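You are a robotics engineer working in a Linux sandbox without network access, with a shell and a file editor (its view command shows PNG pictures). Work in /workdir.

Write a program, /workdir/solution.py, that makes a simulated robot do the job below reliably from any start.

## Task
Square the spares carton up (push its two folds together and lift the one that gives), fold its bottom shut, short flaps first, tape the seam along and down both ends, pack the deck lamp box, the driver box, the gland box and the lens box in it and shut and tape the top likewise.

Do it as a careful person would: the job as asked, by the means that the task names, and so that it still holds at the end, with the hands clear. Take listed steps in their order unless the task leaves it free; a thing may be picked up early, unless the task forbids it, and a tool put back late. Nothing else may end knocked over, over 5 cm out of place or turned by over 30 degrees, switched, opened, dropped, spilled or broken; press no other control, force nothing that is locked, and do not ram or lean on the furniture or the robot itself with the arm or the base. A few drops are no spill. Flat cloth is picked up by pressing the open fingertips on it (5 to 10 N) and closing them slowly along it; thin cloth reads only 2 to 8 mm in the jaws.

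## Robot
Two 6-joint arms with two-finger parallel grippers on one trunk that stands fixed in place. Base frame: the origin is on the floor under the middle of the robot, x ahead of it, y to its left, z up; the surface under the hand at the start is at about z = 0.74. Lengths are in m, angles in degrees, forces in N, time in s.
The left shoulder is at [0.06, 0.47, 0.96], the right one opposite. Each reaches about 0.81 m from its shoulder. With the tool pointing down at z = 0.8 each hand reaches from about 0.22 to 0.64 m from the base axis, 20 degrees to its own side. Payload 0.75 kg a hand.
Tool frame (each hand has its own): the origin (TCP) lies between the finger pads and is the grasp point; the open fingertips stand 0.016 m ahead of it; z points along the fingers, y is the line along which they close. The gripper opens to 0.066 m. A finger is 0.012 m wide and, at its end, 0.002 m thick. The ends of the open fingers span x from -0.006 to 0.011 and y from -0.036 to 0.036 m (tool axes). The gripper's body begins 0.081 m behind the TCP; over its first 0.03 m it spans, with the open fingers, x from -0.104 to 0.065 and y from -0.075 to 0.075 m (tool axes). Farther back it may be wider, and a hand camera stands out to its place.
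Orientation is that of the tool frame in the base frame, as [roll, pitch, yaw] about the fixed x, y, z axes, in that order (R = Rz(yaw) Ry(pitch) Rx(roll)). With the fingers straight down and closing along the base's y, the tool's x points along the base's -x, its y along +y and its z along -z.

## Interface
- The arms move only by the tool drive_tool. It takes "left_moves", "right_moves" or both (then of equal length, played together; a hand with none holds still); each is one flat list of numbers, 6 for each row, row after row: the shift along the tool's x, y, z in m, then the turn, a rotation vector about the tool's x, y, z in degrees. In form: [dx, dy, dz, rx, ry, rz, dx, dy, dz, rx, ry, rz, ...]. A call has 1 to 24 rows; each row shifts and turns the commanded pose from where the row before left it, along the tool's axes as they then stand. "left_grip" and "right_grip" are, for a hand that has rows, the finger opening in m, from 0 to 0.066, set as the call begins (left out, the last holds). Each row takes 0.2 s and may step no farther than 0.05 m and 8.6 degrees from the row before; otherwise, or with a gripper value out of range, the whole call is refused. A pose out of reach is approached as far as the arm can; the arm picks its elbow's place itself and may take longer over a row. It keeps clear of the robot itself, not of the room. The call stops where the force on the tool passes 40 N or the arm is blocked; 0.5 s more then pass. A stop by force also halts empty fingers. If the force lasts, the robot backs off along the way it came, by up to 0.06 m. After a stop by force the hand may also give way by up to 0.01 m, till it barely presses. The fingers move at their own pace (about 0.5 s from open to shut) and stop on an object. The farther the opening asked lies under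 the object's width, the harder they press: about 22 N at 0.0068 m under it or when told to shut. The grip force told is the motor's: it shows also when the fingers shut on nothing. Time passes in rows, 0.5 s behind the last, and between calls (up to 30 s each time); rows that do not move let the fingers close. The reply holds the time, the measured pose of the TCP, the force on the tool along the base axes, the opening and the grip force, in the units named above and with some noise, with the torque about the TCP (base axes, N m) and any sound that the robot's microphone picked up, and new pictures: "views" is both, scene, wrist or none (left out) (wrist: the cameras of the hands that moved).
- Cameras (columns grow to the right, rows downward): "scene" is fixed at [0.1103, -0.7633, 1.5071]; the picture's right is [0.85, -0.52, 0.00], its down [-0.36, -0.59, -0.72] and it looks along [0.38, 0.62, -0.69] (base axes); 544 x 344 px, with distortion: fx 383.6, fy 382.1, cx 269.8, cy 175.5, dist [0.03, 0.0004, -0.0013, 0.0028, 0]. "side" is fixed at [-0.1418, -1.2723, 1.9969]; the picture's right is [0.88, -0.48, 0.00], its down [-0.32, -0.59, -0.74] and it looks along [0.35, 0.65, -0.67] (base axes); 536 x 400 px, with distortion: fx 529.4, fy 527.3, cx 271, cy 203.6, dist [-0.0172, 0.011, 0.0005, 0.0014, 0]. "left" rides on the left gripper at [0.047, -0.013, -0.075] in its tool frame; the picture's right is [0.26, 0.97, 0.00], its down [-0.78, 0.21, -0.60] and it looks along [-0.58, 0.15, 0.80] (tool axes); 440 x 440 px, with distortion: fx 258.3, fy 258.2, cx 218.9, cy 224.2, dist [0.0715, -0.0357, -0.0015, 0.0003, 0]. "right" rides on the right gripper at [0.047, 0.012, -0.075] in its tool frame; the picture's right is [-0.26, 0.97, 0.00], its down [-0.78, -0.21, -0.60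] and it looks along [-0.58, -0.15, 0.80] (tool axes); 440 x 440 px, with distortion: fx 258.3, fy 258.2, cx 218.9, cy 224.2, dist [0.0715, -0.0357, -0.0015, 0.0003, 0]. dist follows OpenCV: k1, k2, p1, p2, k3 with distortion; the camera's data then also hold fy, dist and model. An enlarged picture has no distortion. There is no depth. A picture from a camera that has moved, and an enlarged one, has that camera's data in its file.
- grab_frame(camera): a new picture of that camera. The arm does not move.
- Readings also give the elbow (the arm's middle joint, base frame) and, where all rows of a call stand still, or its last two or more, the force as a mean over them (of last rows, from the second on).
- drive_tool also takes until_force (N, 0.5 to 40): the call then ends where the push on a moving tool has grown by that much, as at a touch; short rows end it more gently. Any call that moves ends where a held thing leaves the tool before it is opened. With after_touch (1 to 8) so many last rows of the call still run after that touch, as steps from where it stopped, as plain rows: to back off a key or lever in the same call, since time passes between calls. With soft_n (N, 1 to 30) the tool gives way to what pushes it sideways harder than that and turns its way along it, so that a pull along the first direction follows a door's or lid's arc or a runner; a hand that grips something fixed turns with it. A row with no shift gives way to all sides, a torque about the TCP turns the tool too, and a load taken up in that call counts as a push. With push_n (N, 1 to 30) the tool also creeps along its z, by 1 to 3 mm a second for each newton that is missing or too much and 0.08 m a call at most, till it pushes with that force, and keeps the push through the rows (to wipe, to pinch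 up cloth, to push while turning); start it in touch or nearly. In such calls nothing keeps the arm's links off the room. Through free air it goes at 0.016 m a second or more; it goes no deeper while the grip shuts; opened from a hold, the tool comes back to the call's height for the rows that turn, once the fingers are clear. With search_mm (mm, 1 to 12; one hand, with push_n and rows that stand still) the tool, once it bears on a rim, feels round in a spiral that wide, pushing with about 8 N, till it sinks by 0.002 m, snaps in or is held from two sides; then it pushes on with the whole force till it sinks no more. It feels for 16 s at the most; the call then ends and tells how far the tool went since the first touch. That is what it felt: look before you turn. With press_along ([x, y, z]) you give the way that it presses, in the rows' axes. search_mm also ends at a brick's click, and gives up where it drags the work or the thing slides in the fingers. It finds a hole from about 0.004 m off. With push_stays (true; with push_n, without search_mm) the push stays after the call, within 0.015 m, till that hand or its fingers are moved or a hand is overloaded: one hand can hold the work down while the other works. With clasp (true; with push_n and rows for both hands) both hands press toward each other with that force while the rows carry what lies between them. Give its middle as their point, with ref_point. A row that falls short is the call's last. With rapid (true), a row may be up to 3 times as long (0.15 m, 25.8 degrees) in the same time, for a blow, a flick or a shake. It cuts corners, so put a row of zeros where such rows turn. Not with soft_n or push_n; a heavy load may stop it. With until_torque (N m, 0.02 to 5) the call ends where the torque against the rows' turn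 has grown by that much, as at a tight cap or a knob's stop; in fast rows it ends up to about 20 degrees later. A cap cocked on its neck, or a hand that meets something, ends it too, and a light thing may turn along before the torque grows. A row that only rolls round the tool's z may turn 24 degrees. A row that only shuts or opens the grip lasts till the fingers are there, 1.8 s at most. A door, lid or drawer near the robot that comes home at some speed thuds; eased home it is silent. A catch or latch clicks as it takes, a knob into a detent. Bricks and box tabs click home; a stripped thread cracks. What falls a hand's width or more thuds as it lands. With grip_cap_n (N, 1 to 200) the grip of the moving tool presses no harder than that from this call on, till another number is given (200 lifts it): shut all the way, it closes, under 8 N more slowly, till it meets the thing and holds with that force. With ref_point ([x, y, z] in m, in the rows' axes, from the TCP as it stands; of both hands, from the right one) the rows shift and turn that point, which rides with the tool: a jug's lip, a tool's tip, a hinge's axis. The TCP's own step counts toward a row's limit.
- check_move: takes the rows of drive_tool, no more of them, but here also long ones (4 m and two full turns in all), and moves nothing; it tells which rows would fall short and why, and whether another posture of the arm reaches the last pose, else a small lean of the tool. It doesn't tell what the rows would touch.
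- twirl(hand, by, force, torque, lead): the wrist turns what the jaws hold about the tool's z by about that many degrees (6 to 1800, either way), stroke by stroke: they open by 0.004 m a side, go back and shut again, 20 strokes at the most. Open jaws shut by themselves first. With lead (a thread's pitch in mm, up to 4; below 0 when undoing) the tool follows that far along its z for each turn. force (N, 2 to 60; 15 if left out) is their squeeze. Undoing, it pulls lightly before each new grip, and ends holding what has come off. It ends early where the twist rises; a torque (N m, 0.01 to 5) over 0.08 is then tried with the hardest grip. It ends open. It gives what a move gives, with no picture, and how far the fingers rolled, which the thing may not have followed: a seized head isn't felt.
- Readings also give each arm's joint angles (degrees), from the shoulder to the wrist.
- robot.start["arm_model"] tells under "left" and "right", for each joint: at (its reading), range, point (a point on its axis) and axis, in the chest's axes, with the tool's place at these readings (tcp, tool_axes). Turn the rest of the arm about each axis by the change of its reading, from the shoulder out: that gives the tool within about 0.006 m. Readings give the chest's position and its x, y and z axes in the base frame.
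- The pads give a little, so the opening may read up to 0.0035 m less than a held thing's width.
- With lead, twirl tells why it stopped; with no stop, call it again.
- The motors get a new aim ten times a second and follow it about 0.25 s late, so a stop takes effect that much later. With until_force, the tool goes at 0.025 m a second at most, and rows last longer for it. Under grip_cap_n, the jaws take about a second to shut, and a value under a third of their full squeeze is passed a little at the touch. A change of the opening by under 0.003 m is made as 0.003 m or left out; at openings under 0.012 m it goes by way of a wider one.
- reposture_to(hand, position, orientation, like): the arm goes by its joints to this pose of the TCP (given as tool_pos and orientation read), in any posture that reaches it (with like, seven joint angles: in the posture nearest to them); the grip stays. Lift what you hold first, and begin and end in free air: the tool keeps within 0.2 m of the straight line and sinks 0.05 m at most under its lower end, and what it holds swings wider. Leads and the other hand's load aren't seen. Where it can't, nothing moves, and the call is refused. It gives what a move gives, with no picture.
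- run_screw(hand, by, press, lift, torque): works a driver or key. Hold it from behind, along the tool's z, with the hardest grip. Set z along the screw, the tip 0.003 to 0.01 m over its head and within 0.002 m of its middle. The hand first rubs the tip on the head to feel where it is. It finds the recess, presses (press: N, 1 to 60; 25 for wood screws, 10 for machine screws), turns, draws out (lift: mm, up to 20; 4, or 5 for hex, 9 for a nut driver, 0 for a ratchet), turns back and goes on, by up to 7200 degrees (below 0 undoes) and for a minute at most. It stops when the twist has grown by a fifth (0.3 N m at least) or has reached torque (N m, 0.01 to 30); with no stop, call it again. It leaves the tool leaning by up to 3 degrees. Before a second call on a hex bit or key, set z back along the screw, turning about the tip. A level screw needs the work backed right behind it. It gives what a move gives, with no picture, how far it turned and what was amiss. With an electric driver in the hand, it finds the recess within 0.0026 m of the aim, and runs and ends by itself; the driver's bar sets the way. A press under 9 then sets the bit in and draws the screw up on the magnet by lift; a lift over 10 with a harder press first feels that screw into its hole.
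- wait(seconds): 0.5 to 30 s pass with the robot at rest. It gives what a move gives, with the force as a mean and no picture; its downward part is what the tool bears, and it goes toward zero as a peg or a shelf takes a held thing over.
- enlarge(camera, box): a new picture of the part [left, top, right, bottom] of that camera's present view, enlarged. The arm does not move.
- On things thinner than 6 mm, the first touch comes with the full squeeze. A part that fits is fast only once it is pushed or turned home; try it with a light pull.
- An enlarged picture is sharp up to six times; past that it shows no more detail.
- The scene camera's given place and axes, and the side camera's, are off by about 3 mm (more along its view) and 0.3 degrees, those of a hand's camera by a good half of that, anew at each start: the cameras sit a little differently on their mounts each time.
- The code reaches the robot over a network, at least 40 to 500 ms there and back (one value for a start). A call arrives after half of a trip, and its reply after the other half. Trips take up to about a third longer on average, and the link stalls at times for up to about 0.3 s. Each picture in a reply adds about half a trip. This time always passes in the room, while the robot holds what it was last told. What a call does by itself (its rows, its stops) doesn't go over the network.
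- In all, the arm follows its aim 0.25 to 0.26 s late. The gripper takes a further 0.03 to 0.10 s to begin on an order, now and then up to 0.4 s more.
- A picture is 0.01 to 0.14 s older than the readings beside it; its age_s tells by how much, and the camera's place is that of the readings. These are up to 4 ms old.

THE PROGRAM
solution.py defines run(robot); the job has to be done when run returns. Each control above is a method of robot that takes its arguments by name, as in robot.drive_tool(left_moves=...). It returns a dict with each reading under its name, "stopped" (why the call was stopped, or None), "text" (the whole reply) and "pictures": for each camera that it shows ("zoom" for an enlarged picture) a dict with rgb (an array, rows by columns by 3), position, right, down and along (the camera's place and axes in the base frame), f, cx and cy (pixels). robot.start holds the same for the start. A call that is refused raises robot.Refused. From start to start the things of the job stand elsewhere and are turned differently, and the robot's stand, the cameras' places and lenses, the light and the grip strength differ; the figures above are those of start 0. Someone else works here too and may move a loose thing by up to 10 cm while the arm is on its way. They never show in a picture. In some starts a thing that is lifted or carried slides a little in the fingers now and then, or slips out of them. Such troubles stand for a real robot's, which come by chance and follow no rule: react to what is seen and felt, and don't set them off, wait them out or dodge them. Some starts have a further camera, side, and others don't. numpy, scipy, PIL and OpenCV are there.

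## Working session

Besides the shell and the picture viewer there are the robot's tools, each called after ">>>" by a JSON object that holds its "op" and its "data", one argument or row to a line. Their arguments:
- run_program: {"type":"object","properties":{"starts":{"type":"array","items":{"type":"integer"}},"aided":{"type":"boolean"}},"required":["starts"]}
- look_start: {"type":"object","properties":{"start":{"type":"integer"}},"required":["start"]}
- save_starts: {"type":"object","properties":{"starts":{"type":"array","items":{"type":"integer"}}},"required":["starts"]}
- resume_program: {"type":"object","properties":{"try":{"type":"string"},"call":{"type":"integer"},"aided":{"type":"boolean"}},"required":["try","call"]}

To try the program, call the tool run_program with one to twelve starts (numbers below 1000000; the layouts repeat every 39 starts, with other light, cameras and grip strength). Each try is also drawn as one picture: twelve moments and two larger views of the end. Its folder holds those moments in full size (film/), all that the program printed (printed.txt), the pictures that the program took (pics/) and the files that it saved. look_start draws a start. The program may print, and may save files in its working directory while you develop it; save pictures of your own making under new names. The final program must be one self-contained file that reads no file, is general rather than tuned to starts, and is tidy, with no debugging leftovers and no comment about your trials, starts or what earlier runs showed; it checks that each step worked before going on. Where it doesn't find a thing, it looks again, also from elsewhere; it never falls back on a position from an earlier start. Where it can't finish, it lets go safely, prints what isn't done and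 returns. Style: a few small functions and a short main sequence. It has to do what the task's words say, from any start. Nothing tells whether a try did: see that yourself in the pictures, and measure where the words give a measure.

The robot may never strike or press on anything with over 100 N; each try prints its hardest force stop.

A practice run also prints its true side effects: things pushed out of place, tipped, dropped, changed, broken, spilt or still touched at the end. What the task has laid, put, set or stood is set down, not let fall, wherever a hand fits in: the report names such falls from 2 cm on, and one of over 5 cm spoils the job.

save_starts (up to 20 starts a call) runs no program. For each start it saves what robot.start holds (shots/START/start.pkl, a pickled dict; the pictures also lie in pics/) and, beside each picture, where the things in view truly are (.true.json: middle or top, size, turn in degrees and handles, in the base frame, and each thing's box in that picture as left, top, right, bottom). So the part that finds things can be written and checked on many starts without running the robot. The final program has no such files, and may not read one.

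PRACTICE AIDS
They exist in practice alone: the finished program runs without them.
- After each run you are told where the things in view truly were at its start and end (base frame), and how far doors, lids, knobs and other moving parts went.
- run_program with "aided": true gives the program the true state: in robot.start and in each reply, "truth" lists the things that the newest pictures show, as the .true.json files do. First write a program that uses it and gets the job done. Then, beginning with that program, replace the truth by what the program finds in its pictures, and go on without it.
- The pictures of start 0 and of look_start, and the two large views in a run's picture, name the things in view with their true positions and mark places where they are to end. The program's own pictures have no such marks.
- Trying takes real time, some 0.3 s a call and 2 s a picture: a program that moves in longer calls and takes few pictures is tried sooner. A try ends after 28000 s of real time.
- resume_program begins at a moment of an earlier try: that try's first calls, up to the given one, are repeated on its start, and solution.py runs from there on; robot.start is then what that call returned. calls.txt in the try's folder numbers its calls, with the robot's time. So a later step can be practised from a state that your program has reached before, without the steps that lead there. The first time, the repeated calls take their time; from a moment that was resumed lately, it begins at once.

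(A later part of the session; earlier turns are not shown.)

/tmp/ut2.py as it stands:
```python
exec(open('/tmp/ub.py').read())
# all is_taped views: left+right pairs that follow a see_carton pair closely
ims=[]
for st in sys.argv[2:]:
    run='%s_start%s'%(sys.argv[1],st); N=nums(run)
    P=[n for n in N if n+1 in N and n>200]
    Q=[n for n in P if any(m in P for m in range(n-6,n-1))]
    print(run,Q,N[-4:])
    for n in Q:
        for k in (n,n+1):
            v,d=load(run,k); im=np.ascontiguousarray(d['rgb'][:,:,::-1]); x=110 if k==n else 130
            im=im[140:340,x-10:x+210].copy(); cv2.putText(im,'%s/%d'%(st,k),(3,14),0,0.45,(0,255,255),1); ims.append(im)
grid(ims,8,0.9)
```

>>> {"op": "run_program", "data": {
  "starts": [1115,1154,1193]
}}

```text
start 1115: the program ran to its end; ended at 988 s after 593 calls; force stops 0; side effects: none; picture: runs/108_start1115/film.png
truly, at the start (base frame, m): spares carton middle [0.43, -0.21, 0.742], turned -113.0 degrees; deck lamp box middle [0.284, 0.218, 0.761], turned -123.0 degrees; spares carton inside top [0.389, -0.192, 0.818], turned -113.0 degrees; driver box middle [0.284, -0.056, 0.755], turned -58.0 degrees; gland box middle [0.396, 0.019, 0.756], turned -47.0 degrees; lens box middle [0.369, 0.163, 0.753], turned 104.0 degrees; spares carton back top flap middle [0.454, -0.382, 0.751], turned to 0.0 degrees (shut 90.0, open 0.0); spares carton back wall middle [0.372, -0.348, 0.751], turned to 178.0 degrees (shut 90.0, open 0.0); spares carton right top flap middle [0.436, -0.413, 0.744], turned to -0.0 degrees (shut 90.0, open 0.0); spares carton right wall middle [0.358, -0.38, 0.744], turned to 2.0 degrees (shut 90.0, open 0.0); spares carton front top flap middle [0.512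, -0.244, 0.742], turned to 0.0 degrees (shut 90.0, open 0.0); spares carton left top flap middle [0.522, -0.21, 0.748], turned to 0.0 degrees (shut 90.0, open 0.0); leaflet middle [0.681, -0.211, 0.873], turned -98.0 degrees; spares carton left wall middle [0.444, -0.177, 0.748], turned to 2.0 degrees (shut 90.0, open 0.0); spares carton back bottom flap middle [0.29, -0.313, 0.751], turned to 0.0 degrees (shut 90.0, open 0.0); spares carton right bottom flap middle [0.28, -0.347, 0.744], turned to -0.0 degrees (shut 90.0, open 0.0)
truly, at the end (base frame, m): spares carton middle [0.408, -0.121, 0.792], turned -58.0 degrees; deck lamp box middle [0.297, -0.167, 0.767], turned 33.0 degrees; driver box middle [0.409, -0.224, 0.762], turned 34.0 degrees; gland box middle [0.352, -0.122, 0.762], turned 122.0 degrees; lens box middle [0.38, -0.178, 0.76], turned -148.0 degrees; spares carton left top flap middle [0.306, -0.1, 0.839], turned to 90.0 degrees (shut 90.0, open 0.0); spares carton right top flap middle [0.381, -0.226, 0.839], turned to 90.0 degrees (shut 90.0, open 0.0); spares carton left wall middle [0.285, -0.068, 0.792], turned to 88.1 degrees (shut 90.0, open 0.0); spares carton right wall middle [0.402, -0.258, 0.792], turned to 88.1 degrees (shut 90.0, open 0.0); spares carton back top flap middle [0.312, -0.185, 0.843], turned to 90.0 degrees (shut 90.0, open 0.0); spares carton front top flap middle [0.375, -0.141, 0.843], turned to 90.3 degrees (shut 90.0, open 0.0); spares carton left bottom flap middle [0.306, -0.1, 0.745], turned to 89.7 degrees (shut 90.0, open 0.0); spares carton right bottom flap middle [0.381, -0.226, 0.745], turned to 89.7 degrees (shut 90.0, open 0.0); spares carton back wall middle [0.279, -0.205, 0.792], turned to 91.9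 degrees (shut 90.0, open 0.0); leaflet middle [0.681, -0.211, 0.873], turned -98.0 degrees; red tape gun middle [0.427, -0.688, 0.769], turned 20.0 degrees
truly, parts that move: spares carton back top flap turns from 90 (shut) to 0 (open) degrees: 0 at the start, 0 to 90.3 on the way, 90 at the end; spares carton back wall turns from 90 (shut) to 0 (open) degrees: 178 at the start, 45 to 178 on the way, 91.9 at the end; spares carton right top flap turns from 90 (shut) to 0 (open) degrees: -0 at the start, -10.6 to 143.9 on the way, 90 at the end; spares carton right wall turns from 90 (shut) to 0 (open) degrees: 2 at the start, 2 to 135 on the way, 88.1 at the end; spares carton front top flap turns from 90 (shut) to 0 (open) degrees: 0 at the start, 0 to 90.3 on the way, 90.3 at the end; spares carton left top flap turns from 90 (shut) to 0 (open) degrees: 0 at the start, -9.9 to 149 on the way, 90 at the end; spares carton left wall turns from 90 (shut) to 0 (open) degrees: 2 at the start, 2 to 135 on the way, 88.1 at the end; spares carton back bottom flap turns from 90 (shut) to 0 (open) degrees: 0 at the start, 0 to 90.4 on the way, 90 at the end
Done: squaring the carton up.
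Done: shutting its bottom.
Done: taping its bottom.
Done: packing the boxes.
Done: shutting its top.
Done: taping its top.

start 1154: the program ran to its end; ended at 1120 s after 581 calls; force stops 0; side effects: none; picture: runs/108_start1154/film.png
truly, at the start (base frame, m): spares carton middle [0.43, -0.21, 0.742], turned -113.0 degrees; deck lamp box middle [0.284, 0.218, 0.761], turned -123.0 degrees; spares carton inside top [0.389, -0.192, 0.818], turned -113.0 degrees; driver box middle [0.284, -0.056, 0.755], turned -58.0 degrees; gland box middle [0.396, 0.019, 0.756], turned -47.0 degrees; lens box middle [0.369, 0.163, 0.753], turned 104.0 degrees; spares carton front bottom flap middle [0.348, -0.175, 0.742], turned to 0.0 degrees (shut 90.0, open 0.0); spares carton left bottom flap middle [0.365, -0.144, 0.748], turned to 0.0 degrees (shut 90.0, open 0.0); spares carton back bottom flap middle [0.29, -0.313, 0.751], turned to 0.0 degrees (shut 90.0, open 0.0); spares carton left wall middle [0.444, -0.177, 0.748], turned to 2.0 degrees (shut 90.0, open 0.0); spares carton back wall middle [0.372, -0.348, 0.751], turned to 178.0 degrees (shut 90.0, open 0.0); spares carton right bottom flap middle [0.28, -0.347, 0.744], turned to -0.0 degrees (shut 90.0, open 0.0); spares carton right wall middle [0.358, -0.38, 0.744], turned to 2.0 degrees (shut 90.0, open 0.0); spares carton left top flap middle [0.522, -0.21, 0.748], turned to 0.0 degrees (shut 90.0, open 0.0); spares carton front top flap middle [0.512, -0.244, 0.742], turned to 0.0 degrees (shut 90.0, open 0.0); spares carton back top flap middle [0.454, -0.382, 0.751], turned to 0.0 degrees (shut 90.0, open 0.0)
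truly, at the end (base frame, m): spares carton middle [0.4, -0.11, 0.792], turned -63.0 degrees; deck lamp box middle [0.287, -0.15, 0.767], turned 30.0 degrees; spares carton inside top [0.332, -0.145, 0.748], turned -63.0 degrees; driver box middle [0.396, -0.212, 0.762], turned 30.0 degrees; gland box middle [0.347, -0.109, 0.762], turned 118.0 degrees; lens box middle [0.368, -0.164, 0.759], turned -150.0 degrees; spares carton left top flap middle [0.301, -0.082, 0.839], turned to 90.0 degrees (shut 90.0, open 0.0); spares carton right top flap middle [0.367, -0.214, 0.839], turned to 90.0 degrees (shut 90.0, open 0.0); spares carton left wall middle [0.282, -0.049, 0.792], turned to 87.5 degrees (shut 90.0, open 0.0); spares carton right wall middle [0.385, -0.247, 0.792], turned to 87.5 degrees (shut 90.0, open 0.0); spares carton back top flap middle [0.301, -0.169, 0.843], turned to 89.9 degrees (shut 90.0, open 0.0); spares carton front top flap middle [0.367, -0.127, 0.843], turned to 90.3 degrees (shut 90.0, open 0.0); spares carton left bottom flap middle [0.301, -0.082, 0.745], turned to 89.7 degrees (shut 90.0, open 0.0); spares carton back wall middle [0.267, -0.186, 0.792], turned to 92.5 degrees (shut 90.0, open 0.0); leaflet middle [0.681, -0.211, 0.873], turned -98.0 degrees; red tape gun middle [0.43, -0.688, 0.769], turned 21.0 degrees
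truly, parts that move: spares carton front bottom flap turns from 90 (shut) to 0 (open) degrees: 0 at the start, 0 to 90.3 on the way, 90 at the end; spares carton left bottom flap turns from 90 (shut) to 0 (open) degrees: 0 at the start, -9.9 to 146.9 on the way, 89.7 at the end; spares carton back bottom flap turns from 90 (shut) to 0 (open) degrees: 0 at the start, 0 to 90.4 on the way, 90 at the end; spares carton left wall turns from 90 (shut) to 0 (open) degrees: 2 at the start, 2 to 135 on the way, 87.5 at the end; spares carton back wall turns from 90 (shut) to 0 (open) degrees: 178 at the start, 45 to 178 on the way, 92.5 at the end; spares carton right bottom flap turns from 90 (shut) to 0 (open) degrees: -0 at the start, -10.8 to 153.7 on the way, 89.7 at the end; spares carton right wall turns from 90 (shut) to 0 (open) degrees: 2 at the start, 2 to 135 on the way, 87.5 at the end; spares carton left top flap turns from 90 (shut) to 0 (open) degrees: 0 at the start, -10.3 to 150.5 on the way, 90 at the end
Done: squaring the carton up.
Done: shutting its bottom.
Done: taping its bottom.
Done: packing the boxes.
Done: shutting its top.
Done: taping its top.

start 1193: the program ran to its end; ended at 1071 s after 582 calls; force stops 0; side effects: none; picture: runs/108_start1193/film.png
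truly, at the start (base frame, m): spares carton middle [0.43, -0.21, 0.742], turned -113.0 degrees; deck lamp box middle [0.284, 0.218, 0.761], turned -123.0 degrees; spares carton inside top [0.389, -0.192, 0.818], turned -113.0 degrees; driver box middle [0.284, -0.056, 0.755], turned -58.0 degrees; gland box middle [0.396, 0.019, 0.756], turned -47.0 degrees; lens box middle [0.369, 0.163, 0.753], turned 104.0 degrees; spares carton left bottom flap middle [0.365, -0.144, 0.748], turned to 0.0 degrees (shut 90.0, open 0.0); spares carton front bottom flap middle [0.348, -0.175, 0.742], turned to 0.0 degrees (shut 90.0, open 0.0); spares carton left wall middle [0.444, -0.177, 0.748], turned to 2.0 degrees (shut 90.0, open 0.0); spares carton back bottom flap middle [0.29, -0.313, 0.751], turned to 0.0 degrees (shut 90.0, open 0.0); spares carton back wall middle [0.372, -0.348, 0.751], turned to 178.0 degrees (shut 90.0, open 0.0); spares carton right bottom flap middle [0.28, -0.347, 0.744], turned to -0.0 degrees (shut 90.0, open 0.0); spares carton left top flap middle [0.522, -0.21, 0.748], turned to 0.0 degrees (shut 90.0, open 0.0); spares carton right wall middle [0.358, -0.38, 0.744], turned to 2.0 degrees (shut 90.0, open 0.0); spares carton front top flap middle [0.512, -0.244, 0.742], turned to 0.0 degrees (shut 90.0, open 0.0); spares carton back top flap middle [0.454, -0.382, 0.751], turned to 0.0 degrees (shut 90.0, open 0.0)
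truly, at the end (base frame, m): spares carton middle [0.398, -0.101, 0.792], turned -61.0 degrees; deck lamp box middle [0.288, -0.145, 0.767], turned 30.0 degrees; spares carton inside top [0.331, -0.138, 0.748], turned -61.0 degrees; driver box middle [0.393, -0.206, 0.762], turned 32.0 degrees; gland box middle [0.344, -0.1, 0.762], turned 121.0 degrees; lens box middle [0.367, -0.157, 0.76], turned -150.0 degrees; spares carton left top flap middle [0.298, -0.076, 0.839], turned to 90.8 degrees (shut 90.0, open 0.0); spares carton right top flap middle [0.367, -0.206, 0.839], turned to 90.1 degrees (shut 90.0, open 0.0); spares carton left wall middle [0.277, -0.043, 0.792], turned to 87.5 degrees (shut 90.0, open 0.0); spares carton right wall middle [0.387, -0.239, 0.792], turned to 87.5 degrees (shut 90.0, open 0.0); spares carton back top flap middle [0.3, -0.163, 0.843], turned to 89.9 degrees (shut 90.0, open 0.0); spares carton front top flap middle [0.364, -0.119, 0.843], turned to 90.3 degrees (shut 90.0, open 0.0); spares carton left bottom flap middle [0.298, -0.076, 0.745], turned to 89.7 degrees (shut 90.0, open 0.0); spares carton back wall middle [0.267, -0.181, 0.792], turned to 92.5 degrees (shut 90.0, open 0.0); leaflet middle [0.681, -0.211, 0.873], turned -98.0 degrees; red tape gun middle [0.426, -0.687, 0.769], turned 20.0 degrees
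truly, parts that move: spares carton left bottom flap turns from 90 (shut) to 0 (open) degrees: 0 at the start, -9.4 to 147.2 on the way, 89.7 at the end; spares carton front bottom flap turns from 90 (shut) to 0 (open) degrees: 0 at the start, 0 to 90.3 on the way, 90 at the end; spares carton left wall turns from 90 (shut) to 0 (open) degrees: 2 at the start, 2 to 135 on the way, 87.5 at the end; spares carton back bottom flap turns from 90 (shut) to 0 (open) degrees: 0 at the start, 0 to 90.3 on the way, 90 at the end; spares carton back wall turns from 90 (shut) to 0 (open) degrees: 178 at the start, 45 to 178 on the way, 92.5 at the end; spares carton right bottom flap turns from 90 (shut) to 0 (open) degrees: -0 at the start, -10.2 to 151 on the way, 89.7 at the end; spares carton left top flap turns from 90 (shut) to 0 (open) degrees: 0 at the start, -9.9 to 150.4 on the way, 90.8 at the end; spares carton right wall turns from 90 (shut) to 0 (open) degrees: 2 at the start, 2 to 135 on the way, 87.5 at the end
Done: squaring the carton up.
Done: shutting its bottom.
Done: taping its bottom.
Done: packing the boxes.
Done: shutting its top.
Done: taping its top.
```

```bash
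cd /workdir; cp solution.py dev/final_108.py; cmp solution.py runs/108_start1193/solution.py && echo same; timeout 60 python3 /tmp/ut2.py 108 1115 1154 1193; python3 - <<'E'
import cv2,glob,numpy as np
t=cv2.imread('pics/t.png')
ims=[cv2.resize(cv2.imread(sorted(glob.glob('runs/108_start%d/film/*.png'%s))[-1]),(t.shape[1]//3,330)) for s in (1115,1154,1193)]
r=np.hstack(ims); cv2.imwrite('pics/t108.png',np.vstack([t[:,:r.shape[1]],r]))
E
```

```text
same
108_start1115 [369, 649] [646, 647, 649, 650]
108_start1154 [363, 639] [636, 637, 639, 640]
108_start1193 [366, 639] [636, 637, 639, 640]
```

View /workdir/pics/t108.png

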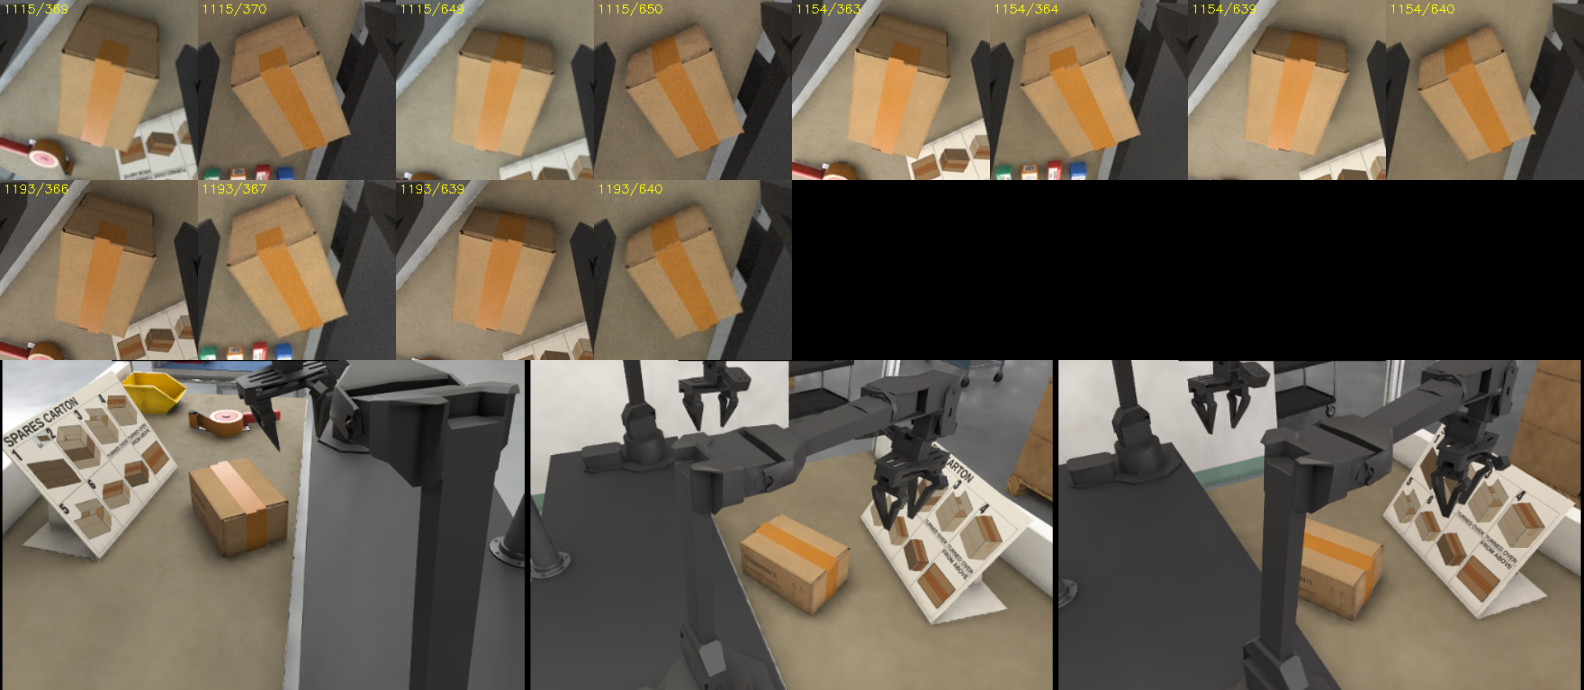

